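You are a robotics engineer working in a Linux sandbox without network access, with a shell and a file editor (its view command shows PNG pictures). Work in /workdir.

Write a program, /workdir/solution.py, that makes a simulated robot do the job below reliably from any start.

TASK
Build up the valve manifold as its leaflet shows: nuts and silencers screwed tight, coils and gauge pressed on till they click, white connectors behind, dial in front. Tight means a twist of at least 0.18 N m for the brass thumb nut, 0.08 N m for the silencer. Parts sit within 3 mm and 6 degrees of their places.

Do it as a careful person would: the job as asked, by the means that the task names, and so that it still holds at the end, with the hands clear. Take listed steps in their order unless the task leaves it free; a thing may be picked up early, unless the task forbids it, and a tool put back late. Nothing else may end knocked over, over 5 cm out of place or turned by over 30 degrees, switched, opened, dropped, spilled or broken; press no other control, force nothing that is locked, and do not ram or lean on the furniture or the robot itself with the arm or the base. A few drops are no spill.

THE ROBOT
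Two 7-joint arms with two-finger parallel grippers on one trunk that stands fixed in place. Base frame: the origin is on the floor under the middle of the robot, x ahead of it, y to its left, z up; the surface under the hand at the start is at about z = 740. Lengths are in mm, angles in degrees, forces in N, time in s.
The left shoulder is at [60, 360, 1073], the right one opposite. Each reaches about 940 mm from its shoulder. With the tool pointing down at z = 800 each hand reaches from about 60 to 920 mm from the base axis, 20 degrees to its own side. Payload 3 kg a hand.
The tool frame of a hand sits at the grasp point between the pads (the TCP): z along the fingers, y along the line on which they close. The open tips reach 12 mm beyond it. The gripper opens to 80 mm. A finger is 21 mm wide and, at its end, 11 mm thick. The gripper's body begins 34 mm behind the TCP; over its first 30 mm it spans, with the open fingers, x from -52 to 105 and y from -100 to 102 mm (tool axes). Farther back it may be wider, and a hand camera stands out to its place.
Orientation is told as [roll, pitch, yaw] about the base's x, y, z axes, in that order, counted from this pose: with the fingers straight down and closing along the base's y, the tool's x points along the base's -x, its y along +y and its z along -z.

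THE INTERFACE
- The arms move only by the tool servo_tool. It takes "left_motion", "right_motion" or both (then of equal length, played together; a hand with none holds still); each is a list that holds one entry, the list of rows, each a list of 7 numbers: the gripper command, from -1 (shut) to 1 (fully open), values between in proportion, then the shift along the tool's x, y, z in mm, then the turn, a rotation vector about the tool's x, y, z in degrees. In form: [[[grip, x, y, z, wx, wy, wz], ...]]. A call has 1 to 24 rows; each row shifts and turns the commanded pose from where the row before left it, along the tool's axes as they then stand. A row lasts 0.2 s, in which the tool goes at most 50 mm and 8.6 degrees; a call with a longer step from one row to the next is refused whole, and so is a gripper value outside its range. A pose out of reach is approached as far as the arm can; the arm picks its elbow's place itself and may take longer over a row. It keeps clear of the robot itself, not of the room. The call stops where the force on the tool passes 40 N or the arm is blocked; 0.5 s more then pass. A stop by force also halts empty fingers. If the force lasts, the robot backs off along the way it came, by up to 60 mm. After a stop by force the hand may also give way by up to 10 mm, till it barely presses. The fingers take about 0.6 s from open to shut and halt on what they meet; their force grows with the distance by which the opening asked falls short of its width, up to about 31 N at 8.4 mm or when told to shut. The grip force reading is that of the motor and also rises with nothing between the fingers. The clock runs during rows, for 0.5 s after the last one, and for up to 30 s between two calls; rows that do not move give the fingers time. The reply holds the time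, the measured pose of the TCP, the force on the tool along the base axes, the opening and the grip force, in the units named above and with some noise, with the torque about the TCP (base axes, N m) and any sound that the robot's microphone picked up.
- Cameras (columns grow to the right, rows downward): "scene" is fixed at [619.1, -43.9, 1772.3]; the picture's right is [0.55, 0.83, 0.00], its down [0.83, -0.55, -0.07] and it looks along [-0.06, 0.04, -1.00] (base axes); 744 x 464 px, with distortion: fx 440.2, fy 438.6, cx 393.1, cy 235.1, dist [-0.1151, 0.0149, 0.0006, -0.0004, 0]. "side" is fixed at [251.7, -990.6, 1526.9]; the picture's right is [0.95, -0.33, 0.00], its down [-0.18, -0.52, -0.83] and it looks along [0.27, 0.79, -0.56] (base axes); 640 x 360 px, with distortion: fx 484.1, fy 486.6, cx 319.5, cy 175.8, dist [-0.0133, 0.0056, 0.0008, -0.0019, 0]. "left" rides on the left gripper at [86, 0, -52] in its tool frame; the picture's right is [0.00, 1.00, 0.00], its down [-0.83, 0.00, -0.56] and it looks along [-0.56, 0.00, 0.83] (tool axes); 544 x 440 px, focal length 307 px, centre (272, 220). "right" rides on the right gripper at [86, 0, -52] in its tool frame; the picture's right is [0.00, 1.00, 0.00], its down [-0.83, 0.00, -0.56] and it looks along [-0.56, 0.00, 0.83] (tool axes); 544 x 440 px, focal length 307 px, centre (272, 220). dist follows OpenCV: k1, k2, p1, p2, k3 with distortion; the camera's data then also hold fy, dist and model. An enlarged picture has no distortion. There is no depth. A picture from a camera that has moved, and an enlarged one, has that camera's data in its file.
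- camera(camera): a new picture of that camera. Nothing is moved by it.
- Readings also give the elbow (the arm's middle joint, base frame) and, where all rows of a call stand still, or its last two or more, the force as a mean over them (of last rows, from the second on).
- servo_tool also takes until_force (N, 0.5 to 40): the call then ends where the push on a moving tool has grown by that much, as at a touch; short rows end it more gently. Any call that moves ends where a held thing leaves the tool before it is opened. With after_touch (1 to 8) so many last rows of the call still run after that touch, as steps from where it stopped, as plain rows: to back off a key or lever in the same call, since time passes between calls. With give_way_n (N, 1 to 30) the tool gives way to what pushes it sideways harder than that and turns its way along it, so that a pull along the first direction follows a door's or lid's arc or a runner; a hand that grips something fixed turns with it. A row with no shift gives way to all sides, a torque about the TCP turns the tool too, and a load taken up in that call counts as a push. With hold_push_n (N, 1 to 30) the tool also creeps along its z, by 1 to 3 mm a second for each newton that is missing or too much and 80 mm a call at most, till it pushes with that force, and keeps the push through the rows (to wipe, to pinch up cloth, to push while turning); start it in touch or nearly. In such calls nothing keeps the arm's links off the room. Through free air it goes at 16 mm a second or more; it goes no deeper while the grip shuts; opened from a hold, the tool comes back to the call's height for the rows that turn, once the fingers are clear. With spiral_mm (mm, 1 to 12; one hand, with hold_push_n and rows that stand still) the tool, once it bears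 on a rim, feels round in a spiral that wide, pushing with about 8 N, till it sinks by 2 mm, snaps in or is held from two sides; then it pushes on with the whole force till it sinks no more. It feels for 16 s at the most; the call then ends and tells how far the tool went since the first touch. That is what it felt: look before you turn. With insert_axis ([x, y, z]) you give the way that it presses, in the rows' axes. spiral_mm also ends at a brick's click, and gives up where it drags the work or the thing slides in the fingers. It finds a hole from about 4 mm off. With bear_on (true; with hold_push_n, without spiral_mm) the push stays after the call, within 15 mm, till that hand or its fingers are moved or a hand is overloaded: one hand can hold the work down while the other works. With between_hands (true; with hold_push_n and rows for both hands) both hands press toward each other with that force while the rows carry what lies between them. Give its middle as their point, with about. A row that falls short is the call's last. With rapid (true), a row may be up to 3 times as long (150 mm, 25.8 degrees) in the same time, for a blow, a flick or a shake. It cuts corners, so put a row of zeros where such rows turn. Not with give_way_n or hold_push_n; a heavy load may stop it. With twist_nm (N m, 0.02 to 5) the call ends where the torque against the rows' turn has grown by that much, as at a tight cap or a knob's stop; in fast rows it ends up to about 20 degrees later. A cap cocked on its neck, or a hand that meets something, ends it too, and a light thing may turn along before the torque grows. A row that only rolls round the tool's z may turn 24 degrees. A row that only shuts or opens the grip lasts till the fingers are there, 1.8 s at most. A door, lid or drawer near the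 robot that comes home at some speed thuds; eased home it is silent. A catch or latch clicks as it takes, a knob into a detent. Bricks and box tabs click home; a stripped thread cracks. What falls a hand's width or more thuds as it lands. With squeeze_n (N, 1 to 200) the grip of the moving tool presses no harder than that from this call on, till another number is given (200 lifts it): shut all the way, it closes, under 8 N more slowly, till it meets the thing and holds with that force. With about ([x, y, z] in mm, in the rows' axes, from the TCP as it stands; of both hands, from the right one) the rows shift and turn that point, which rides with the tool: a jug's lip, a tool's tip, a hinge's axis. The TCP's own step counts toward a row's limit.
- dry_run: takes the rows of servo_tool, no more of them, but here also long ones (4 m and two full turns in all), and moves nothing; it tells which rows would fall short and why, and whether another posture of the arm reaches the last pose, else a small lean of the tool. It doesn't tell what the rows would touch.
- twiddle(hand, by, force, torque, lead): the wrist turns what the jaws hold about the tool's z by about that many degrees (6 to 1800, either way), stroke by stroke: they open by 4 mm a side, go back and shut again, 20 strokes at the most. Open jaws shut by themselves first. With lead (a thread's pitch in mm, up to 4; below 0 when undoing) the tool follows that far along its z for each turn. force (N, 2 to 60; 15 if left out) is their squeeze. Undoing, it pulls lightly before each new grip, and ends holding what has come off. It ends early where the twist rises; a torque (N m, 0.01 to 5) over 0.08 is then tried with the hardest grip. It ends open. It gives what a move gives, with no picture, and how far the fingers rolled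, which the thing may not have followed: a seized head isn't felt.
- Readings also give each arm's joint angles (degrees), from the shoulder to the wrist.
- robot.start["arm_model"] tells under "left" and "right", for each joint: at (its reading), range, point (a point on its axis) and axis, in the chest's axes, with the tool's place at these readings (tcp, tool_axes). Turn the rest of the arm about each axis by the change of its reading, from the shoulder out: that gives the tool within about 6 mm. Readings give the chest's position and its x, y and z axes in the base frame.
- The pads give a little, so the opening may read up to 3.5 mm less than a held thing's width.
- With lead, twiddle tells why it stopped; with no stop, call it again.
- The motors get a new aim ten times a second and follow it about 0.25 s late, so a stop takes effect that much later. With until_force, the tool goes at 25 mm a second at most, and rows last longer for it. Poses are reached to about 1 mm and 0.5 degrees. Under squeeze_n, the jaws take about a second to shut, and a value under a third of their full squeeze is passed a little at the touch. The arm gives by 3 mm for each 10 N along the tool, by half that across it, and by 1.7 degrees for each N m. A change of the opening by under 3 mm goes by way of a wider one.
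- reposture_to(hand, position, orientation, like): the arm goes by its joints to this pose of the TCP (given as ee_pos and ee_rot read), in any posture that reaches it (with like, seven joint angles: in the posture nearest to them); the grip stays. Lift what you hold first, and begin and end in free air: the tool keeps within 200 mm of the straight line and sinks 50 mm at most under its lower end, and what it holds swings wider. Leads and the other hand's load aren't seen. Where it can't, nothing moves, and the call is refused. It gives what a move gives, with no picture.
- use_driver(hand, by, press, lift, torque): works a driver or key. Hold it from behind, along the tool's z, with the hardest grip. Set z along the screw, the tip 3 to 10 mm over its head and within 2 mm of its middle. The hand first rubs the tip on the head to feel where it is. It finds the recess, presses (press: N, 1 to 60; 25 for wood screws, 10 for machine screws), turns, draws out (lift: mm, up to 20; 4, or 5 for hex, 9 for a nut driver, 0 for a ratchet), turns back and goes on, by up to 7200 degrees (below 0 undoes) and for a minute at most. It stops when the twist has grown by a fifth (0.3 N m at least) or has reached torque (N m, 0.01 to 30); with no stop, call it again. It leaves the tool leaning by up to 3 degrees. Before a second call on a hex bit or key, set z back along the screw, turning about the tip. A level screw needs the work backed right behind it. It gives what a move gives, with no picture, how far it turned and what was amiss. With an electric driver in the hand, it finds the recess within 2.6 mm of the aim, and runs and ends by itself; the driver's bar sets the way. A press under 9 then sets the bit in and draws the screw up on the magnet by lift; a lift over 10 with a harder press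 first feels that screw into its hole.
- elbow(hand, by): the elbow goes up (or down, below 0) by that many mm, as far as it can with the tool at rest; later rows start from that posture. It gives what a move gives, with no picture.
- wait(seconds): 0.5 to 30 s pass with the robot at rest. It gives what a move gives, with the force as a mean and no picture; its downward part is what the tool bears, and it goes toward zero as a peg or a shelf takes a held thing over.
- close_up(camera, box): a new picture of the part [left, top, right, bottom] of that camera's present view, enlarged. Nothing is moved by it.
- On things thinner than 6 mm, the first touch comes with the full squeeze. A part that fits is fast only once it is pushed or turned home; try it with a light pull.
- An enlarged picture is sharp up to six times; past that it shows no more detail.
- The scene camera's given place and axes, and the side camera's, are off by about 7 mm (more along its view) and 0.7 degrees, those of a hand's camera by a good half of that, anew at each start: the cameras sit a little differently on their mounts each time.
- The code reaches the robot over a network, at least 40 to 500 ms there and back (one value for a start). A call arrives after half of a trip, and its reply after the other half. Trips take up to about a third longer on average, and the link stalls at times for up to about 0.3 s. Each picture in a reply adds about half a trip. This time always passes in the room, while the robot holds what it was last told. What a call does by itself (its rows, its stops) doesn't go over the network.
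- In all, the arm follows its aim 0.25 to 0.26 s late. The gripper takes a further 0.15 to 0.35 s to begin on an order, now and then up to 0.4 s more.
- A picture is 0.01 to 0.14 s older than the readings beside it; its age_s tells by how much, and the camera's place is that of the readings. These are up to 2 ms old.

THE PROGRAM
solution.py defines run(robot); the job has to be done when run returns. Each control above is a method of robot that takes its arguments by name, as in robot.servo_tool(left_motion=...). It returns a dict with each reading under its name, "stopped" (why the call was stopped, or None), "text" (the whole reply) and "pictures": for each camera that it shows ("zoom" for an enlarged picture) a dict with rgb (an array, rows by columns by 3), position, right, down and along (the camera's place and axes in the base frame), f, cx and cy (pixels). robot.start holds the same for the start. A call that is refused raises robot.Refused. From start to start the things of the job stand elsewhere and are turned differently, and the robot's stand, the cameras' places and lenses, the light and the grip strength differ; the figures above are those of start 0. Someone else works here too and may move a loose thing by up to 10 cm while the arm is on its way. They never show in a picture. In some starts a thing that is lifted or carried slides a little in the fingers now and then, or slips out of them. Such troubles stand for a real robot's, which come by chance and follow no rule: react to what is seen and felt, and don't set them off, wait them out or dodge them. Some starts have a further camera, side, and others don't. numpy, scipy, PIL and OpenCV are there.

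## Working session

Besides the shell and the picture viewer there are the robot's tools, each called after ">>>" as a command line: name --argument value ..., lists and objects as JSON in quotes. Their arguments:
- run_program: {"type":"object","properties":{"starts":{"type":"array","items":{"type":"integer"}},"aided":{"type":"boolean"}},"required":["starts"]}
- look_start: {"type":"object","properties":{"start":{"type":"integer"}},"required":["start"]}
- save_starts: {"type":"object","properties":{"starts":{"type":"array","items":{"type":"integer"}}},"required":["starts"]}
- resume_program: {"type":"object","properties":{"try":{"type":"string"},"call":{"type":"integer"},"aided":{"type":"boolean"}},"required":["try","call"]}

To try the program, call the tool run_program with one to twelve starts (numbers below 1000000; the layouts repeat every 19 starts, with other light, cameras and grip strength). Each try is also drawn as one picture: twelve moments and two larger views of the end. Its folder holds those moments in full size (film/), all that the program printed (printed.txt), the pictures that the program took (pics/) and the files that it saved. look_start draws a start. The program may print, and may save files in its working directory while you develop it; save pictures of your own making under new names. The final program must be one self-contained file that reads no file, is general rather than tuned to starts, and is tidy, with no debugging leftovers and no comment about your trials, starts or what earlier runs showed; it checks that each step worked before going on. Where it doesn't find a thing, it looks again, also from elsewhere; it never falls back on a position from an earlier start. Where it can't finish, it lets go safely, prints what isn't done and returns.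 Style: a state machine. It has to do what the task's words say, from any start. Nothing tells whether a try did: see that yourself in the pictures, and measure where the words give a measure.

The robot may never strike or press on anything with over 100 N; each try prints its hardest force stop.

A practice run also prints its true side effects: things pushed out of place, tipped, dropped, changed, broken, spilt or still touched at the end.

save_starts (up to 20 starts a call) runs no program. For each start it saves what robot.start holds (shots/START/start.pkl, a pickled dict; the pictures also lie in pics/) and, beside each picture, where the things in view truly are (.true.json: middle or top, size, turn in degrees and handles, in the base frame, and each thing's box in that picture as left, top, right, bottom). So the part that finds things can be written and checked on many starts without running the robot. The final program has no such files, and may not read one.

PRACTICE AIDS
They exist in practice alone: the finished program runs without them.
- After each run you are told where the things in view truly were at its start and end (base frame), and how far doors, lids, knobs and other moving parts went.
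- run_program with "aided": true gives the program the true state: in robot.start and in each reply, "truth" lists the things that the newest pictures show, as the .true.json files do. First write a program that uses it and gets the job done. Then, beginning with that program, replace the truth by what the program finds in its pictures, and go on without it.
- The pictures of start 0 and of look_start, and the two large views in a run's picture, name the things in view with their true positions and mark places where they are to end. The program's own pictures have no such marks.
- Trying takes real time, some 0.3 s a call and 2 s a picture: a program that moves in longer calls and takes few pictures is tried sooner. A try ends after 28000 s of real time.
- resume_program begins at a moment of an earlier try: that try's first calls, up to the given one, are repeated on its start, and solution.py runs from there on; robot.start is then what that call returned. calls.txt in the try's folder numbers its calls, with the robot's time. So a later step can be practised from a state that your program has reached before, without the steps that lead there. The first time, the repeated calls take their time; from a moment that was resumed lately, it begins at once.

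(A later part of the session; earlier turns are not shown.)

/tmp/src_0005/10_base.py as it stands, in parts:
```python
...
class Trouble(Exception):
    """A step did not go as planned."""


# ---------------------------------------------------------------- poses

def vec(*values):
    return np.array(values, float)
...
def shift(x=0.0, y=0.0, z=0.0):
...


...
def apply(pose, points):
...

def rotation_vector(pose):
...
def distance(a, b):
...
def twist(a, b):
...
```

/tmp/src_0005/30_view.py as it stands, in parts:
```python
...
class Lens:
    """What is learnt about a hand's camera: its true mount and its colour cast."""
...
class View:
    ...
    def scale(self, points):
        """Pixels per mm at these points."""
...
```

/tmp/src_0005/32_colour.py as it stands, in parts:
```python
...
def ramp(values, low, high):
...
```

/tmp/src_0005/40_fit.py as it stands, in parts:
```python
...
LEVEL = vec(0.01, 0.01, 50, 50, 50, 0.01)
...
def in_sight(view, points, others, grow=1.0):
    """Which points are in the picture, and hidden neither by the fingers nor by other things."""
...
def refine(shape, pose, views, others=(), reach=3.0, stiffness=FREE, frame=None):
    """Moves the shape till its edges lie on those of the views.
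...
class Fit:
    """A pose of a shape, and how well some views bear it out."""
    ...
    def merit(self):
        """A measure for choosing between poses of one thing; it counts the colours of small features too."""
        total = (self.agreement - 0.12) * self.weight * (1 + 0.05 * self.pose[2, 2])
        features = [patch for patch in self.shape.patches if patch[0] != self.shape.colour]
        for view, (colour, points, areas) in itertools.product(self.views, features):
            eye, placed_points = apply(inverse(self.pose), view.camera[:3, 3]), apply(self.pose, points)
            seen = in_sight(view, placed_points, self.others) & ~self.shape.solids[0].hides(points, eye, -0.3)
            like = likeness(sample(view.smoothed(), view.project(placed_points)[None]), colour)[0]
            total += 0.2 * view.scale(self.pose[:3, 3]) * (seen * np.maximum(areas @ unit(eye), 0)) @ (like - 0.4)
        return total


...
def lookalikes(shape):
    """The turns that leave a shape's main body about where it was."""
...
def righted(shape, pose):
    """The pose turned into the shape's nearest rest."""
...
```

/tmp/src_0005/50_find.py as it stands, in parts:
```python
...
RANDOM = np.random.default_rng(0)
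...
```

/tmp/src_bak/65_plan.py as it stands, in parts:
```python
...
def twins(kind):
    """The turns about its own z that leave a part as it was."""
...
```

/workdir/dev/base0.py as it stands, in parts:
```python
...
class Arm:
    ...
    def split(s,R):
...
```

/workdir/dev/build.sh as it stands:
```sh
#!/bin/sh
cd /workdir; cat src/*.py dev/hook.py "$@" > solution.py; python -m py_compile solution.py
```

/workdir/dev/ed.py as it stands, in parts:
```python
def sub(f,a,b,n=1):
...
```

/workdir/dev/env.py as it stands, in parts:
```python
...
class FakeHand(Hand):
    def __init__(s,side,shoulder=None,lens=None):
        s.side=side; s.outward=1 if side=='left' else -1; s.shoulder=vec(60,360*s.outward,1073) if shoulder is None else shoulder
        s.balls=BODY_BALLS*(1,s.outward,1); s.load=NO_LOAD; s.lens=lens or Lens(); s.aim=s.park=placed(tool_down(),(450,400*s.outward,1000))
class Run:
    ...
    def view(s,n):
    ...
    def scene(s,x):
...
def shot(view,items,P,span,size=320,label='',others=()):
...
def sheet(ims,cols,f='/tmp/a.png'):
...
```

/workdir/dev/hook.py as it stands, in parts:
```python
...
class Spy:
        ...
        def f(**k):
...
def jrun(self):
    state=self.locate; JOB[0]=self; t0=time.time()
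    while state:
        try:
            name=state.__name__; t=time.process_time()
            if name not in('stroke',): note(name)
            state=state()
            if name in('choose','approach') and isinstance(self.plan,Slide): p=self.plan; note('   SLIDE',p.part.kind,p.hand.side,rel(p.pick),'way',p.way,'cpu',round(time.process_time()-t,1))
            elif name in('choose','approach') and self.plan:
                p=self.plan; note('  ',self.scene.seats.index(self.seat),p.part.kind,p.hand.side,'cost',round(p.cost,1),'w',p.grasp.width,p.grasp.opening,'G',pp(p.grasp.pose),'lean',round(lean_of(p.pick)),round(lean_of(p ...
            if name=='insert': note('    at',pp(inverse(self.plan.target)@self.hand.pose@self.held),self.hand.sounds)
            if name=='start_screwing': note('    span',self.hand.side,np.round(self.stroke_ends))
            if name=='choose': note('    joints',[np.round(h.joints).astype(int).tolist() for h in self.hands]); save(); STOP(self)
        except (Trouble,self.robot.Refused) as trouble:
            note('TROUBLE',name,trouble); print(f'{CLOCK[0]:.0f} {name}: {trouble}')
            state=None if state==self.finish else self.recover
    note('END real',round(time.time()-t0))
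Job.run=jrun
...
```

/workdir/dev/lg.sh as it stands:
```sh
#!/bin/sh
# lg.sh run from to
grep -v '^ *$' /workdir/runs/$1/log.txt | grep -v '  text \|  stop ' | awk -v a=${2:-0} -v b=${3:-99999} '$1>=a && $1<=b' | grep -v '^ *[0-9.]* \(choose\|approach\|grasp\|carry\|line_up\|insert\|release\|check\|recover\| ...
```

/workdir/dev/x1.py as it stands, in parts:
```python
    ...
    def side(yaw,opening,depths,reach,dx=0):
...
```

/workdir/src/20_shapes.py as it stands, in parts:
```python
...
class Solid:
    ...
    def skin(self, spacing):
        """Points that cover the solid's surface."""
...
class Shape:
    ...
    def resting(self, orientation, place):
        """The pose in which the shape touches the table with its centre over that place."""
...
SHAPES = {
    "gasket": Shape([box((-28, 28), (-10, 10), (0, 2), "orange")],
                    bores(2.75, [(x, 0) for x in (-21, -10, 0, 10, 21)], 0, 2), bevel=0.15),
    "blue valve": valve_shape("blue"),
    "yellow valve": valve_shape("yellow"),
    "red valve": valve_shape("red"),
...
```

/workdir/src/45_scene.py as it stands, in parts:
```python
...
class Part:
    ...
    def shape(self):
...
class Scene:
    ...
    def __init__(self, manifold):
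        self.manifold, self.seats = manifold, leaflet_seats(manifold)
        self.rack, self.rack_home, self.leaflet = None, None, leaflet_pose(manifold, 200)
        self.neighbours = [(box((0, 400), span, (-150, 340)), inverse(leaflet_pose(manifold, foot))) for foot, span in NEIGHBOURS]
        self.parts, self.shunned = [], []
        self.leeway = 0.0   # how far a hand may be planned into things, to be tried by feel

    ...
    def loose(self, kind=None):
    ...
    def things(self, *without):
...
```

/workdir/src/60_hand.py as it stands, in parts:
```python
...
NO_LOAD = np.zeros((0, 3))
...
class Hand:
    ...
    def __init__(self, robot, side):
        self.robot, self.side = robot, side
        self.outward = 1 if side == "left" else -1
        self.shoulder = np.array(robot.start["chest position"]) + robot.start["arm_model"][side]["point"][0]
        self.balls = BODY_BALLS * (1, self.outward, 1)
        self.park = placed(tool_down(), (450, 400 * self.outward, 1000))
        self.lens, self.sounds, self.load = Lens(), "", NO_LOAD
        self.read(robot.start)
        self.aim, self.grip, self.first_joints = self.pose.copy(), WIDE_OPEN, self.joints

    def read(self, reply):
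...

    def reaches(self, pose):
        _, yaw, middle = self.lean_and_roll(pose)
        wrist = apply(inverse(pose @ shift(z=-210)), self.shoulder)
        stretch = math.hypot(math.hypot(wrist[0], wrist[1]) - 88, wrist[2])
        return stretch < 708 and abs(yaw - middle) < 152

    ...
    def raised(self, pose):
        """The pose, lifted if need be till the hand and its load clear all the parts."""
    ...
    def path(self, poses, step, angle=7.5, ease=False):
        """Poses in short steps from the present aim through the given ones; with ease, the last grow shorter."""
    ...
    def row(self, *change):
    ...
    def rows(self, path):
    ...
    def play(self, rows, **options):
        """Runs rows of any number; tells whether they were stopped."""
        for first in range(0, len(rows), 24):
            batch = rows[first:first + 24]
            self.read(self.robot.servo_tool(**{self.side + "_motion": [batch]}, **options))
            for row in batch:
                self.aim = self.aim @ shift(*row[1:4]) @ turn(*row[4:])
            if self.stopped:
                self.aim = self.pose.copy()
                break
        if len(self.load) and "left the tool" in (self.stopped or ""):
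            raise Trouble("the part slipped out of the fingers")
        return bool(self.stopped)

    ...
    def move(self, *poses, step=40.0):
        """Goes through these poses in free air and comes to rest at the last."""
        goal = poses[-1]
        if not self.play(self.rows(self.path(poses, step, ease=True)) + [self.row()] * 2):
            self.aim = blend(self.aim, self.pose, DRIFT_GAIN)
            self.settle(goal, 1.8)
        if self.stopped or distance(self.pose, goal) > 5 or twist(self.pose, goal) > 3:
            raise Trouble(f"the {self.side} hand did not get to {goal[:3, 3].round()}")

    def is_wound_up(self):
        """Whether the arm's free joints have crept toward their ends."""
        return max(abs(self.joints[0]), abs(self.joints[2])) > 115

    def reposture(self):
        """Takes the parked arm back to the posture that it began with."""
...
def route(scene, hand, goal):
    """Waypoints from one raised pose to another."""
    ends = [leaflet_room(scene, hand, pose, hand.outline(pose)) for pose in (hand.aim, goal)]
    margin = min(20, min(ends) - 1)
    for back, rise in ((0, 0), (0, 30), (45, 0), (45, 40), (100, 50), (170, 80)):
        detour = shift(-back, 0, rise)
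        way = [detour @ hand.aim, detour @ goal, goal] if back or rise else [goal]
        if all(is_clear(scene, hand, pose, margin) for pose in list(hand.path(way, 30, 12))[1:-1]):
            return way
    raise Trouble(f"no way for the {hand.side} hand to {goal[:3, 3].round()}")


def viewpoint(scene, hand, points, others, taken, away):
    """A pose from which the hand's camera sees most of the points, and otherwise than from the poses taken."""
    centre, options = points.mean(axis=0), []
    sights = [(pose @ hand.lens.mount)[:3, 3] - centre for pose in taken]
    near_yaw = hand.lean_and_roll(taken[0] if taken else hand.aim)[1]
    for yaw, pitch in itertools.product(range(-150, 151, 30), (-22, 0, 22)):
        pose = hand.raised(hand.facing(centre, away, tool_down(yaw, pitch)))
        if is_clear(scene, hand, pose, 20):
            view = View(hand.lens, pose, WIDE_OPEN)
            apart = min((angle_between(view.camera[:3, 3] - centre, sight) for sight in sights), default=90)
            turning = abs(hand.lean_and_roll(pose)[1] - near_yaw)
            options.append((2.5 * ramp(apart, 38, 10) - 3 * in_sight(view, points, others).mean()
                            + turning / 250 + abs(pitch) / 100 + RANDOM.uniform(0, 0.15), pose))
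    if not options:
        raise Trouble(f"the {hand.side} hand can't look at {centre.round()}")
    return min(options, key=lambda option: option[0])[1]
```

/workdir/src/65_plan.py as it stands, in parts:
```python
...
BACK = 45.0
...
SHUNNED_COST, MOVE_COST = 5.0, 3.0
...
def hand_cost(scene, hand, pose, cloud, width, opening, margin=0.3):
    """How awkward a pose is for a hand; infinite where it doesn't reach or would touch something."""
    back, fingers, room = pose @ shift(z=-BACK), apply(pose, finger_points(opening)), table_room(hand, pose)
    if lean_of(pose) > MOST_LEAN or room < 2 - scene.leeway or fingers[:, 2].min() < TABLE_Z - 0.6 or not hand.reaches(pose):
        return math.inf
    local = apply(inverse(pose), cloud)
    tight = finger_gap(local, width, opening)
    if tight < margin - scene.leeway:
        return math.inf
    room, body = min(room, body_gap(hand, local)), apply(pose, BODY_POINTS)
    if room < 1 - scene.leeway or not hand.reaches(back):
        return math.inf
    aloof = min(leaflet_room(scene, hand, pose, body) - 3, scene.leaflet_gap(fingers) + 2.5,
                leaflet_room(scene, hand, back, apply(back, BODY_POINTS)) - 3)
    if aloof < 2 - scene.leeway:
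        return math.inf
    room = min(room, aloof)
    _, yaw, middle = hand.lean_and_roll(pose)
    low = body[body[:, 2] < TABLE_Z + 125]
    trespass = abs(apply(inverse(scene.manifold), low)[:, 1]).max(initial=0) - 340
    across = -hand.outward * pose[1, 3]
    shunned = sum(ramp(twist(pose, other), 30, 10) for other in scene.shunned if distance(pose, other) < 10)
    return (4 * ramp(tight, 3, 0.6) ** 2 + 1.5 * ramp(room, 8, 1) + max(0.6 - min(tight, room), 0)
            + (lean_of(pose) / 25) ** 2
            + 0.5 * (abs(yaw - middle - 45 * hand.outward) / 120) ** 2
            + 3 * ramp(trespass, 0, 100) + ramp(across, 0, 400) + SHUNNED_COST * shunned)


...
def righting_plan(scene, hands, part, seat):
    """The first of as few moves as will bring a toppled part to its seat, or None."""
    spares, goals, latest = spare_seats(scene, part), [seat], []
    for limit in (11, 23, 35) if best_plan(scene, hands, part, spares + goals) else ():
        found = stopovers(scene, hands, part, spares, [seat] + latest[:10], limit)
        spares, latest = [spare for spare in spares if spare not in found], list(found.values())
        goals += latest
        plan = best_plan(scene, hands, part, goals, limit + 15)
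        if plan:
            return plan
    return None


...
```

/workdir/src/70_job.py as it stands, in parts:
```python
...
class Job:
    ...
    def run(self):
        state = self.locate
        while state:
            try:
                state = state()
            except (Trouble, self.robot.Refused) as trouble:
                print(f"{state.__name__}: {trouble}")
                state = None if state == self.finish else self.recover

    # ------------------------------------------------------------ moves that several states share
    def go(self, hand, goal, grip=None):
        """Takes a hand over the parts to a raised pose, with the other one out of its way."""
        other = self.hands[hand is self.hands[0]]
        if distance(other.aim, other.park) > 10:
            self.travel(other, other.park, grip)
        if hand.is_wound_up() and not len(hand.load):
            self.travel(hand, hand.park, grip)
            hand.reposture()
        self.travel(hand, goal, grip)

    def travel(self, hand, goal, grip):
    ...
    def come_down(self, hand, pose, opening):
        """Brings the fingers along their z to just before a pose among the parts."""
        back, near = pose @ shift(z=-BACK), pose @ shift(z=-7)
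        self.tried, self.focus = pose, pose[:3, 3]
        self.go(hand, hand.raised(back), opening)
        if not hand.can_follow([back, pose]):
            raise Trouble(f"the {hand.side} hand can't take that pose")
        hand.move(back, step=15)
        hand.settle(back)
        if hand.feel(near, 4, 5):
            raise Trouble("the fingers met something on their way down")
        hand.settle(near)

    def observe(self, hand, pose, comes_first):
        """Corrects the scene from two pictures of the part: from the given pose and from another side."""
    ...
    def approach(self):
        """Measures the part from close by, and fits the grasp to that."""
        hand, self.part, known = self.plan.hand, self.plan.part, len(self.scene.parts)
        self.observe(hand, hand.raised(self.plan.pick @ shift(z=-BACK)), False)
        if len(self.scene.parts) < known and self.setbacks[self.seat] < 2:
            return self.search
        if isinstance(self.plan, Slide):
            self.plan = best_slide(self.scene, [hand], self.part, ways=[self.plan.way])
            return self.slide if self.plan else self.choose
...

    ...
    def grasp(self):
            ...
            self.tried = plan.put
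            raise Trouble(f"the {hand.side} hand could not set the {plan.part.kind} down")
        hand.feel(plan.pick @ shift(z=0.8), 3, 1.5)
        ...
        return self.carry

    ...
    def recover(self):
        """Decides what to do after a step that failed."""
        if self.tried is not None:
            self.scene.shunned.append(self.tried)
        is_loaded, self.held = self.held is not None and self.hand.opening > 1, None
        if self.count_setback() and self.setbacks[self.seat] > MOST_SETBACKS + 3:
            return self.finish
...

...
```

```bash
cd /workdir; dev/lg.sh 031_start40 170 830
```

```text
 184.9 SUBJ blue valve [ 164.82 -284.66 -32.64] r[ 0. -0. 87.7] d [ 0.96 -3.18 -0.06] 0.1 a 0.43 v [24, 25]
 184.9 4 blue valve right cost 5.0 w 56 66 G [ 0. 3.83 26.31] r[ 119.3 -119.3 15.7] lean 15 15 out cpu 5.6
 199.4 feel 3 False miss [ 0.1 -0.24 0.04] F [-0.4 0.1 0.6] w 66.1
 202.6 grip 0 {'squeeze_n': 5} -> 55.7 3.2 [0.8 0.3 0.8]
 203.8 grip 0 {'squeeze_n': 200} -> 55.0 31.4 [-0.8 -0.5 0. ]
 209.8 INJECT blue valve [ 147.17 -277.76 25.49] r[ 1.3 -24.3 86.3]
 213.5 grip 0 {} -> 0.1 26.4 [-0.7 0.2 0.4]
 213.5 TROUBLE carry injected drop
 219.7 search
 233.2 also block [ 155.67 -353.18 -32.7 ] r[ -0. -0. -28.] d [ 1.89 -0.03 -0.12] 0.1 a 0.51 v [26, 27, 28]
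 233.2 also coil [ 72.97 -172.76 -21.6 ] r[89.9 4.9 4.9] d [ 0.1 0.51 -0.96] 90.0 a 0.51 v [26, 27, 28]
 233.2 also coil [ 111.57 -261.67 -32.66] r[ 0. -0. -127.4] d [-1.23 0.83 0.01] 1.5 a 0.45 v [26, 27, 28]
 233.2 stock 15 rack [168.36 -47.99 -12.78] r[ 0.1 -0.1 -0.9] leaflet [234. 0. -32.] r[ 0. 18. -0.] cpu 16 v [26, 27, 28]
 233.2 joints [[-10, 35, 24, 97, -18, 51, 81], [-3, -22, -2, 152, -1, 49, -5]]
 233.2 survey
 274.7 also yellow valve [ 169.76 -211.09 -32.61] r[ -0. -0. -158.3] d [-2.84 0.89 0.08] 0.2 a 0.32 v [29, 30, 31, 32, 33, 34, 35, 36]
 274.7 also red valve [ 169.08 -157.59 -32.55] r[-0. -0. 1.4] d [-2.12 0.05 0.1 ] 0.0 a 0.32 v [29, 30, 31, 32, 33, 34, 35, 36]
 274.7 also block [ 153.08 -351.37 -32.57] r[ -0. 0. -28.] d [-2.6 1.8 0.13] 0.0 a 0.63 v [29, 30, 31, 32, 33, 34, 35, 36]
 274.7 also gasket [-56.03 34.23 -30.52] r[ 0.2 -0.2 -82. ] d [-0.27 0.18 2.03] 0.3 a 0.52 v [29, 30, 31, 32, 33, 34, 35, 36]
 274.7 also nut [ 18.47 239.55 -32.57] r[-0. -0. 3.] d [-0.05 -0.26 0.01] 87.4 a 0.63 v [29, 30, 31, 32, 33, 34, 35, 36]
 274.7 also nut [ -62.6 -235.26 -32.57] r[ -0. 0. 155.3] d [-0.22 0.72 -1.57] 3.1 a 0.35 v [29, 30, 31, 32, 33, 34, 35, 36]
 274.7 also coil [ 72.64 -184.22 -32.57] r[-0. 0. 5.7] d [-1.62 0.43 1.02] 90.0 a 0.46 v [29, 30, 31, 32, 33, 34, 35, 36]
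 274.7 also coil [ 109.51 -260.92 -32.59] r[ -0. -0. -127.2] d [-2.05 0.74 0.08] 0.2 a 0.51 v [29, 30, 31, 32, 33, 34, 35, 36]
 274.7 also gauge [170.44 12.08 -10.1 ] r[-0.7 -1.4 -0.5] d [-0.67 -0. 2.54] 1.8 a 0.37 v [29, 30, 31, 32, 33, 34, 35, 36]
 274.7 also silencer [167.69 -98.92 -12.86] r[ -0. -0. -97.8] d [-1.51 0.48 0.56] 90.1 a 0.39 v [29, 30, 31, 32, 33, 34, 35, 36]
 274.7 also bar [109.32 110.49 -30.44] r[ -4.2 0.8 178.5] d [-0.77 0.3 2.16] 179.3 a 0.47 v [29, 30, 31, 32, 33, 34, 35, 36]
 274.7 found blue valve [ 749.4 -280.4 761.3] tilt 90 yaw 144
 274.7 found gasket [693.2 143.4 747.3] tilt 12 yaw -41
 274.7 found nut [ 547.9 -233.4 747.5] tilt 0 yaw -114
 274.7 stock 17 rack [168.85 -47.84 -13.03] r[ 0.2 -0.1 -0.7] leaflet [234. 0. -32.] r[ 0. 18. -0.] cpu 106 v [29, 30, 31, 32, 33, 34, 35, 36]
 274.7 4 blue valve right cost 17.4 w 24 34 G [ 0.91 -10.91 12. ] r[-84.9 -35.2 35.2] lean 16 33 ASIDE [ 11.13 -288.83 -4.22] r[-100.9 -41.7 -100.9] out cpu 53.7
 274.7 joints [[-31, -24, 25, 152, 13, 50, -16], [3, 18, 13, 105, -7, 67, -10]]
 316.4 also block [ 155.58 -353.06 -32.58] r[ -0. 0. -27.6] d [ 2.51 -1.68 -0.01] 0.3 a 0.65 v [37, 38]
 316.4 also coil [ 111.27 -261.55 -31.78] r[ -0.5 0.6 -127.4] d [ 1.87 -0.66 0.82] 0.6 a 0.56 v [37, 38]
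 316.4 SUBJ blue valve [ 152.88 -265.86 -10.4 ] r[ -6.3 -102.8 87.8] d [ 1.95 -0.47 1. ] 0.6 a 0.57 v [37, 38]
 316.4 4 blue valve right cost 17.4 w 24 34 G [ 0.91 -10.91 12. ] r[-84.9 -35.2 35.2] lean 16 33 ASIDE [ 11.13 -288.83 -4.22] r[-100.9 -41.7 -100.9] out cpu 2.9
 329.0 feel 3 False miss [-0.9 0.33 -1.1 ] F [-1. 0.1 0.6] w 33.5
 332.5 grip 0 {'squeeze_n': 5} -> 24.2 3.7 [ 0. -0.1 0.9]
 333.7 grip 0 {'squeeze_n': 200} -> 23.7 32.7 [0. 0.2 0. ]
 356.8 feel 3 True miss [0.36 0.19 2.77] F [ 0.2 -0.1 -0.2] w 23.7
 363.1 search
 375.1 also yellow valve [ 173.34 -211.72 -32.58] r[ 0. 0. -158.1] d [ 3.58 -0.63 0.04] 0.2 a 0.39 v [39, 40, 41]
 375.1 also red valve [ 168.95 -159.16 -32.64] r[ 0. -0. 0.1] d [-0.13 -1.56 -0.09] 1.4 a 0.3 v [39, 40, 41]
 375.1 also block [ 155.76 -353.26 -32.6 ] r[ -0. 0. 152.1] d [ 0.18 -0.2 -0.02] 179.8 a 0.69 v [39, 40, 41]
 375.1 also gasket [ -67.19 -147.84 -32.6 ] r[-0. 0. 99.3] d [ 1.85 -2.16 -0.05] 179.8 a 0.47 v [39, 40, 41]
 375.1 also gasket [ 53.7 -13.26 -32.57] r[ -0. 0. 118.5] d [-4.75 -2.31 0. ] 179.0 a 0.27 v [39, 40, 41]
 375.1 also coil [ 74.56 -184.58 -32.71] r[0. 0. 7.4] d [ 1.91 -0.24 -0.14] 1.7 a 0.47 v [39, 40, 41]
 375.1 also coil [ 63.39 -77.15 -32.61] r[ 0. -0. -15.8] d [-0.26 1.49 -0.11] 0.1 a 0.46 v [39, 40, 41]
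 375.1 also nut [ -60.93 -235.71 -32.68] r[ -0. 0. -26.7] d [ 1.69 -0.46 -0.1 ] 87.9 a 0.53 v [39, 40, 41]
 375.1 found blue valve [ 637.1 -273.5 767.1] tilt 90 yaw 161
 375.1 stock 17 rack [168.85 -47.84 -13.03] r[ 0.2 -0.1 -0.7] leaflet [234. 0. -32.] r[ 0. 18. -0.] cpu 20 v [39, 40, 41]
 375.1 4 blue valve right cost 10.0 w 20 30 G [12.41 0. 16.92] r[-161.4 -0. 79.6] lean 37 32 ASIDE [ 9.88 -273.88 -32.57] r[ 0. 0. 134.9] out cpu 20.9
 375.1 joints [[-2, 12, 14, 131, -5, 37, 46], [-8, -22, 2, 153, 1, 49, -7]]
 412.7 SUBJ blue valve [ 8.47 -287.11 -4.27] r[-108.4 -32.3 -108.4] d [-0.48 -0.19 0.98] 0.2 a 0.63 v [42, 43]
 412.7 4 blue valve right cost 10.1 w 20 30 G [ 6.41 0. 16.92] r[-161.4 -0. 79.6] lean 38 32 ASIDE [ 9.88 -273.88 -32.57] r[ 0. 0. 134.9] out cpu 1.4
 423.9 feel 3 False miss [ 0.08 -1.24 0.72] F [ 0.2 -0.1 0.1] w 29.6
 426.3 grip 0 {'squeeze_n': 5} -> 20.2 4.8 [ 0.4 -0.1 0.2]
 427.6 grip 0 {'squeeze_n': 200} -> 19.9 33.1 [-0.5 0.6 0.9]
 448.4 feel 3 True miss [0.09 0.91 2.8 ] F [ 0.3 -0.3 0.6] w 19.9
 455.3 search
 466.5 also gasket [ -67.44 -145.88 -32.7 ] r[ 0. -0. 99.4] d [-0.25 1.96 -0.1 ] 0.1 a 0.56 v [44, 45, 46]
 466.5 also nut [ -60.97 -235.73 -33.69] r[ -1.9 -1.1 -116.7] d [ 0.07 0.19 -1.02] 90.0 a 0.66 v [44, 45, 46]
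 466.5 found blue valve [ 624. -273.7 759.9] tilt 1 yaw 136
 466.5 stock 17 rack [168.85 -47.84 -13.03] r[ 0.2 -0.1 -0.7] leaflet [234. 0. -32.] r[ 0. 18. -0.] cpu 9 v [44, 45, 46]
 466.5 4 blue valve right cost 1.7 w 20 30 G [ 1.09 0. 20.27] r[ -0. -172.5 -0. ] lean 7 7 out cpu 1.8
 466.5 joints [[11, 16, -7, 126, 3, 38, -88], [-8, -22, 2, 153, 1, 49, -7]]
 483.6 also nut [ -60.27 -235.57 -33.48] r[-1.5 -0.7 65.5] d [0.41 0.05 0.21] 177.8 a 0.69 v [47, 48]
 483.6 SUBJ blue valve [ 13.27 -275.61 -32.58] r[ -0. 0. 135.1] d [-0.06 -0.11 1.12] 0.8 a 0.54 v [47, 48]
 483.6 4 blue valve right cost 1.7 w 20 30 G [ 1.09 0. 20.27] r[ -0. -172.5 -0. ] lean 8 7 out cpu 2.8
 496.3 feel 3 False miss [ 0.25 -0.33 -0.37] F [0.6 1.1 0. ] w 30.5
 499.6 grip 0 {'squeeze_n': 5} -> 19.8 3.7 [0.3 0.2 0.3]
 500.8 grip 0 {'squeeze_n': 200} -> 19.6 32.0 [-1.1 1.2 0.5]
 517.2 held d [0.18 0.34 2.26] r [-0.1 -0.3 -0.1] a 0.38 v 49
 522.8 feel 4 True miss [0.26 0.03 4.09] F [-1.8 0.1 0.4] w 19.6
 522.8 at [0.19 0.01 2.59] r[-0.1 0.2 -0.1] 
 537.5 also gasket GONE [ 83.43 141.37 -26.23] r[ 4.7 -11.5 -40. ] d [0. 0. 0.] 0.0 a 0.18 v [50, 51]
 537.5 SUBJ blue valve [ 1.35 52.83 -0.04] r[ 0. -0. -0.4] d [ 1.35 -1.18 -0.04] 0.4 a 0.52 v [50, 51]
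 537.5 6 block right cost 5.2 w 20 30 G [-14.19 0. 22.1 ] r[ 0. 157.5 0. ] lean 23 23 out cpu 8.1
 537.5 joints [[39, 32, -4, 99, 2, 49, -56], [-8, -22, 2, 153, 1, 49, -7]]
 560.4 SUBJ block [ 155.42 -352.8 -32.6 ] r[ 0. 0. -27.8] d [-0.88 0.53 0.07] 179.7 a 0.7 v [52, 53]
 560.4 6 block right cost 5.2 w 20 30 G [-19.49 0. 21.31] r[ 0. 165. 0.] lean 15 15 out cpu 6.0
 575.5 feel 3 False miss [ 0.55 -0.28 -0.12] F [0.4 0.3 0.2] w 30.0
 578.8 grip 0 {'squeeze_n': 5} -> 19.9 2.9 [0.3 0. 0.2]
 580.0 grip 0 {'squeeze_n': 200} -> 19.6 32.5 [ 0.2 -0.3 -0.4]
 586.0 INJECT block [ 136.6 -348.97 27.62] r[ 14.6 -16.7 -27.5]
 590.0 grip 0 {} -> 0.0 27.2 [-0.9 0.4 -0.8]
 590.0 TROUBLE carry injected drop
 596.5 search
 610.2 also coil [ 73.68 -171.81 -21.61] r[89.9 3.9 3.9] d [ 0.59 1.34 -0.87] 90.0 a 0.48 v [54, 55, 56]
 610.2 found block [ 754.5 -352. 750.9] tilt 0 yaw -45
 610.2 stock 16 rack [168.85 -47.84 -13.03] r[ 0.2 -0.1 -0.7] leaflet [234. 0. -32.] r[ 0. 18. -0.] cpu 11 v [54, 55, 56]
 610.2 6 block right cost 4.1 w 20 30 G [ 1.75 0. 25.27] r[-179.6 -0. 11.8] lean 7 7 out cpu 6.4
 610.2 joints [[55, 53, -50, 92, 20, 57, 95], [-8, -22, 2, 153, 1, 49, -7]]
 636.0 SUBJ block [ 143.72 -354.26 -32.62] r[ 0. 0. 134.4] d [-0.05 -0.17 1.01] 179.9 a 0.74 v [57, 58]
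 636.0 6 block right cost 3.9 w 20 30 G [ 1.75 0. 25.27] r[-179.6 -0. 11.8] lean 7 7 out cpu 6.1
 652.0 feel 3 False miss [-0.88 0.17 -0.23] F [-0.4 -0.2 -0.7] w 30.2
 654.4 grip 0 {'squeeze_n': 5} -> 19.7 4.9 [0.1 1.4 1.4]
 655.6 grip 0 {'squeeze_n': 200} -> 19.7 32.7 [ 1.2 -0.1 -1.1]
 670.3 held d [0.02 0.5 0.95] r [-0.1 0.8 0.1] a 0.69 v 59
 675.5 feel 4 True miss [-0.5 0.2 2.76] F [1. 0.1 0. ] w 19.7
 675.5 at [ 0.48 -0.24 1.27] r[-0.1 0. 0. ] 
 689.9 SUBJ block [ -0.14 -18.35 -0.06] r[ 0.4 3.7 -179.9] d [-0.19 -0.84 -0.07] 2.3 a 0.75 v [60, 61]
 689.9 9 nut left cost 0.0 w 25.4 35.4 G [-0. 0. 18.] r[ 0. 180. 0.] lean 0 0 out cpu 1.3
 689.9 joints [[29, 26, 1, 108, -1, 45, -60], [-8, -22, 2, 153, 1, 49, -7]]
 706.6 SUBJ nut [ 17.48 239.75 -32.52] r[ 0. 0. -82.7] d [-1. 0.19 0.05] 85.8 a 0.52 v [62, 63]
 706.6 9 nut left cost 0.0 w 25.4 35.4 G [-0. 0. 18.] r[180. 0. 0.] lean 0 0 out cpu 1.2
 717.5 feel 3 False miss [ 0.18 -0.59 0.05] F [ 0.5 -0.8 0.6] w 35.1
 719.8 grip 0 {'squeeze_n': 5} -> 25.5 5.6 [ 0.2 -0.5 -0.5]
 721.0 grip 0 {'squeeze_n': 200} -> 24.6 31.7 [ 0.4 -0.5 1. ]
 726.8 INJECT nut [ -0.92 241.08 23.69] r[-25. -14.1 140.2]
 730.6 grip 0 {} -> 0.0 26.1 [0.3 0.2 0.2]
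 730.6 TROUBLE carry injected drop
 736.9 search
 751.8 also bar [108.51 111.47 -30.63] r[-0.2 -1.5 -1.4] d [-0.73 0.96 -0.18] 179.9 a 0.48 v [64, 65, 66]
 751.8 found gasket [692.2 144.5 747.7] tilt 12 yaw 140
 751.8 found nut [659.1 258. 749.1] tilt 178 yaw 109
 751.8 stock 17 rack [168.85 -47.84 -13.03] r[ 0.2 -0.1 -0.7] leaflet [234. 0. -32.] r[ 0. 18. -0.] cpu 8 v [64, 65, 66]
 751.8 9 nut right cost 0.2 w 25.4 35.4 G [-0. 0. 14.5] r[180. 0. 0.] lean 2 0 out cpu 1.9
 751.8 joints [[11, -23, -17, 152, -9, 49, 1], [6, 22, 4, 118, -2, 40, -140]]
 777.2 SUBJ nut [ -60.65 -235.35 -32.62] r[-0. 0. 67.6] d [-0.2 0.11 0.86] 2.7 a 0.6 v [67, 68]
 777.2 9 nut right cost 0.2 w 25.4 35.4 G [-0. 0. 18.] r[180. 0. 0.] lean 0 0 out cpu 2.1
 790.0 feel 3 False miss [0.02 0.12 0.65] F [-0.7 0.5 -0.6] w 35.4
 792.9 grip 0 {'squeeze_n': 5} -> 24.9 5.0 [-1. -0.1 0.1]
 794.1 grip 0 {'squeeze_n': 200} -> 24.6 32.1 [-0.3 -0.1 0.4]
 806.8 held d [-0.17 0.23 0.99] r [-0.5 0.5 0. ] a 0.65 v 69
 811.7 feel 4 True miss [-0.15 0.53 8.37] F [ 0. 0.5 -0.4] w 24.6
 811.7 at [-0.29 -0.39 6.87] r[ 0.3 0.1 -0.1] 
 825.6 SUBJ nut [-15.77 85.85 40.1 ] r[ -1.5 0.5 -45.3] d [ 0.36 -0.01 0.09] 89.7 a 0.58 v [70, 71]
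 825.6 joints [[33, 33, 5, 92, -3, 56, -81], [0, -22, -6, 153, -3, 49, -4]]
 825.6 start_screwing
 825.6 CRASH AttributeError: 'NoneType' object has no attribute 'rint'
```

```bash
cd /workdir; awk '$1>=883 && $1<=915' runs/031_start35/log.txt | cut -c1-260; grep -h "out of reach" runs/02[3-9]*/log.txt runs/03*/log.txt | sed 's/^ *[0-9.]* *//; s/row [0-9, ]*//g; s/short by.*//' | sort | uniq -c
```

```text
 883.8       text ['right hand out of reach, approached as far as the arm can: row 1 (row 1: the arm would meet the other arm; short by 2.0 mm and 5.0 degrees)']
 883.8 TROUBLE approach the right hand did not get to [528. 228. 861.]
 883.8 recover
 883.8 let_go
 883.8 search
 910.9 TROUBLE search the right hand did not get to [ 450. -400. 1000.]
 910.9 recover
 910.9 let_go
 910.9 survey
     35 text ['left hand out of reach, approached as far as the arm can: (: joint 1 at its end (1 is at the shoulder); 
      2 text ['right hand out of reach, approached as far as the arm can: (: joint 1, 7 at its end (1 is at the shoulder); 
      1 text ['right hand out of reach, approached as far as the arm can: (: joint 5 at its end (1 is at the shoulder); 
      1 text ['right hand out of reach, approached as far as the arm can: (: joint 6 at its end (1 is at the shoulder); 
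     28 text ['right hand out of reach, approached as far as the arm can: (: the arm would meet the other arm; 
```

View /workdir/runs/031_start35/film.png

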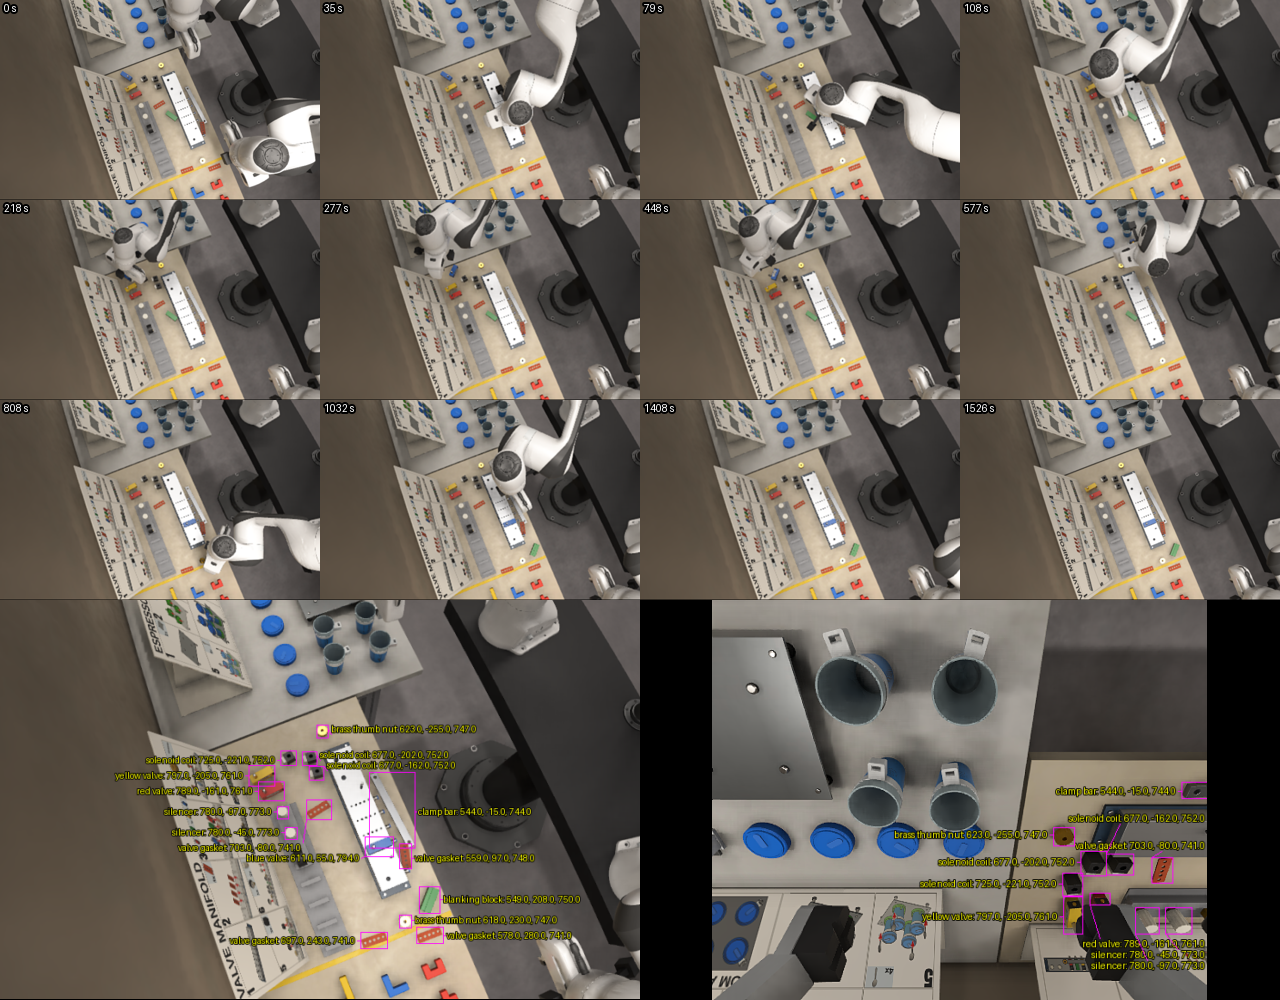

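```bash
cd /workdir; cat > /tmp/c1.py <<'E'
exec(open('/workdir/dev/env.py').read())
C=SHAPES['coil']; print(len(lookalikes(C)),[rotation_vector(x).round().tolist() for x in lookalikes(C)])
ims=[]
for name in ('031_start35','031_start40','030_start43'):
  R=Run(name); first=[s for s in R.snaps if s['tag']=='stock'][1]; ref=[p for k,p in first['parts'] if k=='coil']
  for s in R.snaps:
    if s['tag'] not in('stock','reviewed'): continue
    sc=R.scene(s); vs=[R.view(n) for n in s['views']]
    for p in sc.loose('coil'):
        others=sc.things(p); skin=apply(p.pose,C.skin[::7]); sub=s.get('subject') and distance(s['subject'][1],p.pose)<1
        sh=[v for v in vs if sub or in_sight(v,skin,others).mean()>.7]
        if len(sh)<2 or not(sub or p.pose[2,2]<.5): continue
        fs=[Fit(C,refine(C,C.resting(righted(C,p.pose@ch),apply(p.pose@ch,C.centre)),sh,others,2.,LEVEL),sh,others) for ch in lookalikes(C)]
        up=max((f for f in fs if abs(f.pose[2,2])>.9),key=lambda f:f.merit); ly=max((f for f in fs if abs(f.pose[2,2])<.9),key=lambda f:f.merit)
        print(name,round(s['t']),'SUBJ' if sub else '    ',len(sh),round(up.merit/ly.merit,2),round(up.agreement,2),round(ly.agreement,2),round(float(sh[0].scale(p.centre)),1),flush=True)
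        if not sub and len(ims)<12: ims+=[shot(v,[(C,up.pose)],p.centre,60,220) for v in sh[:3]]
sheet(ims,6)
E
OMP_NUM_THREADS=1 python /tmp/c1.py
```

```text
24 [[180.0, 0.0, 0.0], [0.0, 180.0, 0.0], [0.0, 0.0, 180.0], [0.0, 0.0, 0.0], [69.0, -69.0, -69.0], [69.0, -69.0, 69.0], [69.0, 69.0, -69.0], [69.0, 69.0, 69.0], [-69.0, 69.0, 69.0], [-69.0, 69.0, -69.0], [-69.0, -69.0, 69.0], [-69.0, -69.0, -69.0], [90.0, 0.0, 0.0], [0.0, 90.0, 0.0], [0.0, 0.0, 90.0], [-0.0, -0.0, -90.0], [-0.0, -90.0, -0.0], [-90.0, -0.0, -0.0], [0.0, 127.0, 127.0], [0.0, 127.0, -127.0], [127.0, 0.0, 127.0], [127.0, 0.0, -127.0], [127.0, 127.0, 0.0], [127.0, -127.0, 0.0]]
031_start35 525      3 0.97 0.45 0.45 1.5
031_start35 525      3 0.96 0.44 0.43 1.5
031_start35 525      3 0.97 0.45 0.45 1.5
031_start35 525      3 0.96 0.44 0.43 1.5
031_start40 233      3 0.98 0.48 0.51 1.2
031_start40 233      3 0.98 0.48 0.51 1.2
031_start40 610      2 1.08 0.5 0.48 1.7
031_start40 610      2 1.08 0.5 0.48 1.7
030_start43 1876 SUBJ 2 1.76 0.55 0.36 4.2
030_start43 1953 SUBJ 2 1.63 0.57 0.38 4.2
030_start43 2018 SUBJ 2 1.6 0.51 0.37 4.2
```

View /tmp/a.png

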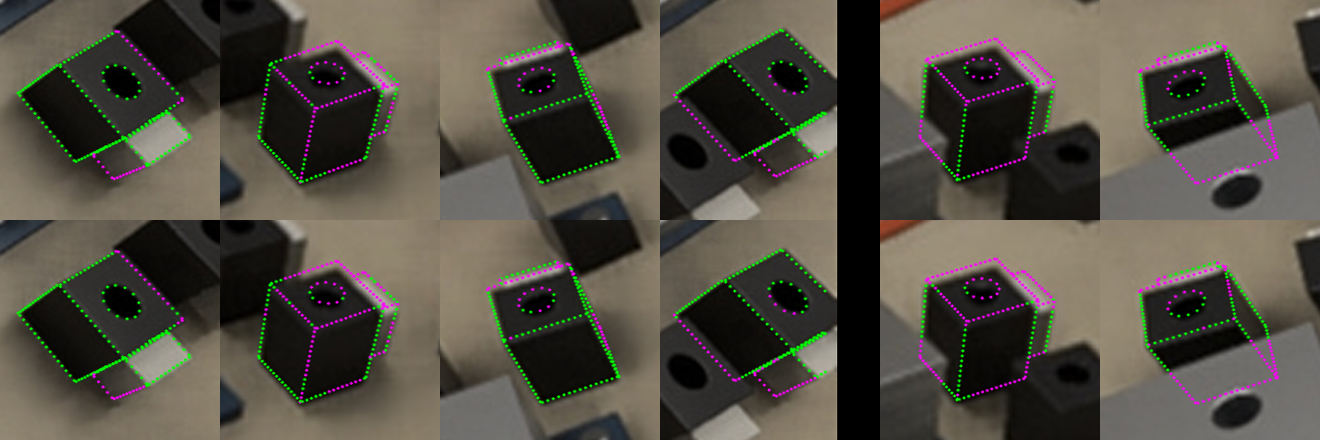

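```bash
cd /workdir; cat > /tmp/e.py <<'E'
exec(open('/workdir/dev/ed.py').read())
sub('40_fit.py',"* (1 + 0.05 * self.pose[2, 2])","* (1 + 0.1 * max(self.pose[2, 2], 0))")
sub('10_base.py','''    """A step did not go as planned."""
''','''    """A step did not go as planned."""


class OutOfReach(Trouble):
    """An arm can't take its hand where it should go."""
''')
sub('60_hand.py','''            self.read(self.robot.servo_tool(**{self.side + "_motion": [batch]}, **options))
''','''            reply = self.robot.servo_tool(**{self.side + "_motion": [batch]}, **options)
            self.read(reply)
''')
sub('60_hand.py','''            if self.stopped:
                self.aim = self.pose.copy()
                break
        if len''','''            if self.stopped or "out of reach" in reply["text"]:
                self.aim = self.pose.copy()
                break
        if len''')
sub('60_hand.py','''        if not self.play(self.rows(self.path(poses, step, ease=True)) + [self.row()] * 2):
''','''        if not self.play(self.rows(self.path(poses, step, ease=True)) + [self.row()] * 2) and distance(self.pose, goal) < 40:
''')
sub('60_hand.py','''            raise Trouble(f"the {self.side} hand did not get to''','''            raise OutOfReach(f"the {self.side} hand did not get to''')
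sub('60_hand.py',"abs(self.joints[2])) > 115","abs(self.joints[2])) > 100")
sub('60_hand.py','''raise Trouble(f"no way for''','''raise OutOfReach(f"no way for''')
sub('60_hand.py','''raise Trouble(f"the {hand.side} hand can't look''','''raise OutOfReach(f"the {hand.side} hand can't look''')
sub('60_hand.py','''        self.lens, self.sounds, self.load = Lens(), "", NO_LOAD
''','''        self.lens, self.sounds, self.load = Lens(), "", NO_LOAD
        self.shunned = []   # poses that have failed, each with how far around it others are likely to fail too
''')
sub('60_hand.py','''    def reaches(self, pose):
        _, yaw''','''    def across(self, pose):
        """How far the hand or its wrist lies over on the other arm's side."""
        return (-self.outward * apply(pose, [(0, 0, 0), (0, 0, -150)])[:, 1]).max()

    def reaches(self, pose):
        _, yaw''')
sub('60_hand.py',"return stretch < 708 and abs(yaw - middle) < 152","return stretch < 708 and abs(yaw - middle) < 152 and self.across(pose) < 300")
sub('60_hand.py','''+ turning / 250 + abs(pitch) / 100 + RANDOM''','''+ 3 * ramp(hand.across(pose), 170, 240) + turning / 250 + abs(pitch) / 100 + RANDOM''')
sub('45_scene.py',"self.parts, self.shunned = [], []","self.parts = []")
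sub('65_plan.py','''    across = -hand.outward * pose[1, 3]
    shunned = sum(ramp(twist(pose, other), 30, 10) for other in scene.shunned if distance(pose, other) < 10)
''','''    across = hand.across(pose)
    shunned = sum(ramp(twist(pose, other), 30, 10) for other, radius in hand.shunned if distance(pose, other) < radius)
''')
sub('65_plan.py',"+ ramp(across, 0, 400) + SHUNNED_COST","+ ramp(across, 0, 400) + 8 * ramp(across, 190, 240) + SHUNNED_COST")
sub('65_plan.py',"goals, limit + 15)","goals, limit + 8)")
sub('70_job.py','''                state = None if state == self.finish else self.recover
''','''                if self.tried is not None:
                    self.hand.shunned.append((self.tried, 50 if isinstance(trouble, OutOfReach) else 10))
                state, self.tried = None if state == self.finish else self.recover, None
''')
sub('70_job.py','''        if self.tried is not None:
            self.scene.shunned.append(self.tried)
''','')
sub('70_job.py','''        other = self.hands[hand is self.hands[0]]
        if distance(other.aim, other.park) > 10:
            self.travel(other, other.park, grip)
        if hand.is_wound_up() and not len(hand.load):
            self.travel(hand, hand.park, grip)
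            hand.reposture()
        self.travel''','''        for arm in sorted(self.hands, key=lambda arm: arm is hand):
            if arm.is_wound_up() and not len(arm.load) or arm is not hand and distance(arm.aim, arm.park) > 10:
                self.travel(arm, arm.park, grip)
                if arm.is_wound_up():
                    arm.reposture()
        self.travel''')
sub('70_job.py','''raise Trouble(f"the {hand.side} hand can't take that pose")''','''raise OutOfReach(f"the {hand.side} hand can't take that pose")''')
sub('70_job.py','''raise Trouble(f"the {hand.side} hand could not set''','''raise OutOfReach(f"the {hand.side} hand could not set''')
sub('70_job.py','''        self.observe(hand, hand.raised(self.plan.pick @ shift(z=-BACK)), False)
        if len(self.scene.parts) < known and self.setbacks[self.seat] < 2:
            return self.search
''','''        self.tried, upward = self.plan.pick, self.part.pose[2, :3].copy()
        self.observe(hand, hand.raised(self.tried @ shift(z=-BACK)), False)
        self.tried = None
        if len(self.scene.parts) < known and self.setbacks[self.seat] < 2:
            return self.search
        if max(upward @ (self.part.pose @ twin)[2, :3] for twin in twins(self.part.kind)) < 0.9 and not self.part.shape.is_flat:
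            return self.choose
''')
sub('dev/hook.py','''            state=None if state==self.finish else self.recover
''','''            if self.tried is not None: self.hand.shunned.append((self.tried, 50 if isinstance(trouble, OutOfReach) else 10))
            state,self.tried=None if state==self.finish else self.recover,None
''')
sub('dev/hook.py',"if name=='start_screwing': note","if name=='start_screwing' and self.stroke_ends: note")
sub('dev/env.py',"s.load=NO_LOAD;","s.load=NO_LOAD; s.shunned=[];")
E
python /tmp/e.py; grep -n "shunned" src/*.py; cat > /tmp/a1.py <<'E'
exec(open('/workdir/dev/env.py').read())
for f in sorted(glob.glob('/workdir/runs/0[23]*/data.pkl')):
    n=f.split('/')[3]
    if n<'025': continue
    R=Run(n); H={h.side:h for h in R.hands}; print(n,[round(max(H[s].across(v['tool']) for v in R.d['views'] if v['side']==s)) for s in H],R.F[:2,3].round())
E
python /tmp/a1.py
```

```text
src/60_hand.py:33:        self.shunned = []   # poses that have failed, each with how far around it others are likely to fail too
src/65_plan.py:59:    shunned = sum(ramp(twist(pose, other), 30, 10) for other, radius in hand.shunned if distance(pose, other) < radius)
src/65_plan.py:63:            + 3 * ramp(trespass, 0, 100) + ramp(across, 0, 400) + 8 * ramp(across, 190, 240) + SHUNNED_COST * shunned)
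src/70_job.py:38:                    self.hand.shunned.append((self.tried, 50 if isinstance(trouble, OutOfReach) else 10))
025_start0 [151, 105] [610.   2.]
025_start10 [137, 68] [610.  52.]
025_start12 [107, 134] [610. -98.]
025_start13 [65, 140] [610. -48.]
025_start15 [19, 93] [660. -62.]
025_start17 [149, 174] [610. -98.]
025_start18 [92, 83] [610.   2.]
025_start3 [113, 82] [610.   2.]
025_start4 [90, 84] [610.   2.]
025_start8 [94, 83] [610.   2.]
025_start9 [140, 133] [610. -98.]
026_start0 [93, 83] [610.   2.]
026_start3 [92, 82] [610.   2.]
026_start4 [90, 82] [610.   2.]
027_start1 [113, 84] [610.   2.]
027_start12 [27, 135] [610. -98.]
027_start14 [164, 83] [660. -48.]
027_start18 [95, 83] [610.   2.]
027_start5 [63, 133] [610. -98.]
027_start7 [110, 173] [610. -98.]Traceback (most recent call last):
  File "/tmp/a1.py", line 5, in <module>
    R=Run(n); H={h.side:h for h in R.hands}; print(n,[round(max(H[s].across(v['tool']) for v in R.d['views'] if v['side']==s)) for s in H],R.F[:2,3].round())
                                                            ~~~^^^^^^^^^^^^^^^^^^^^^^^^^^^^^^^^^^^^^^^^^^^^^^^^^^^^^^^^^^^^^^
ValueError: max() iterable argument is empty
```

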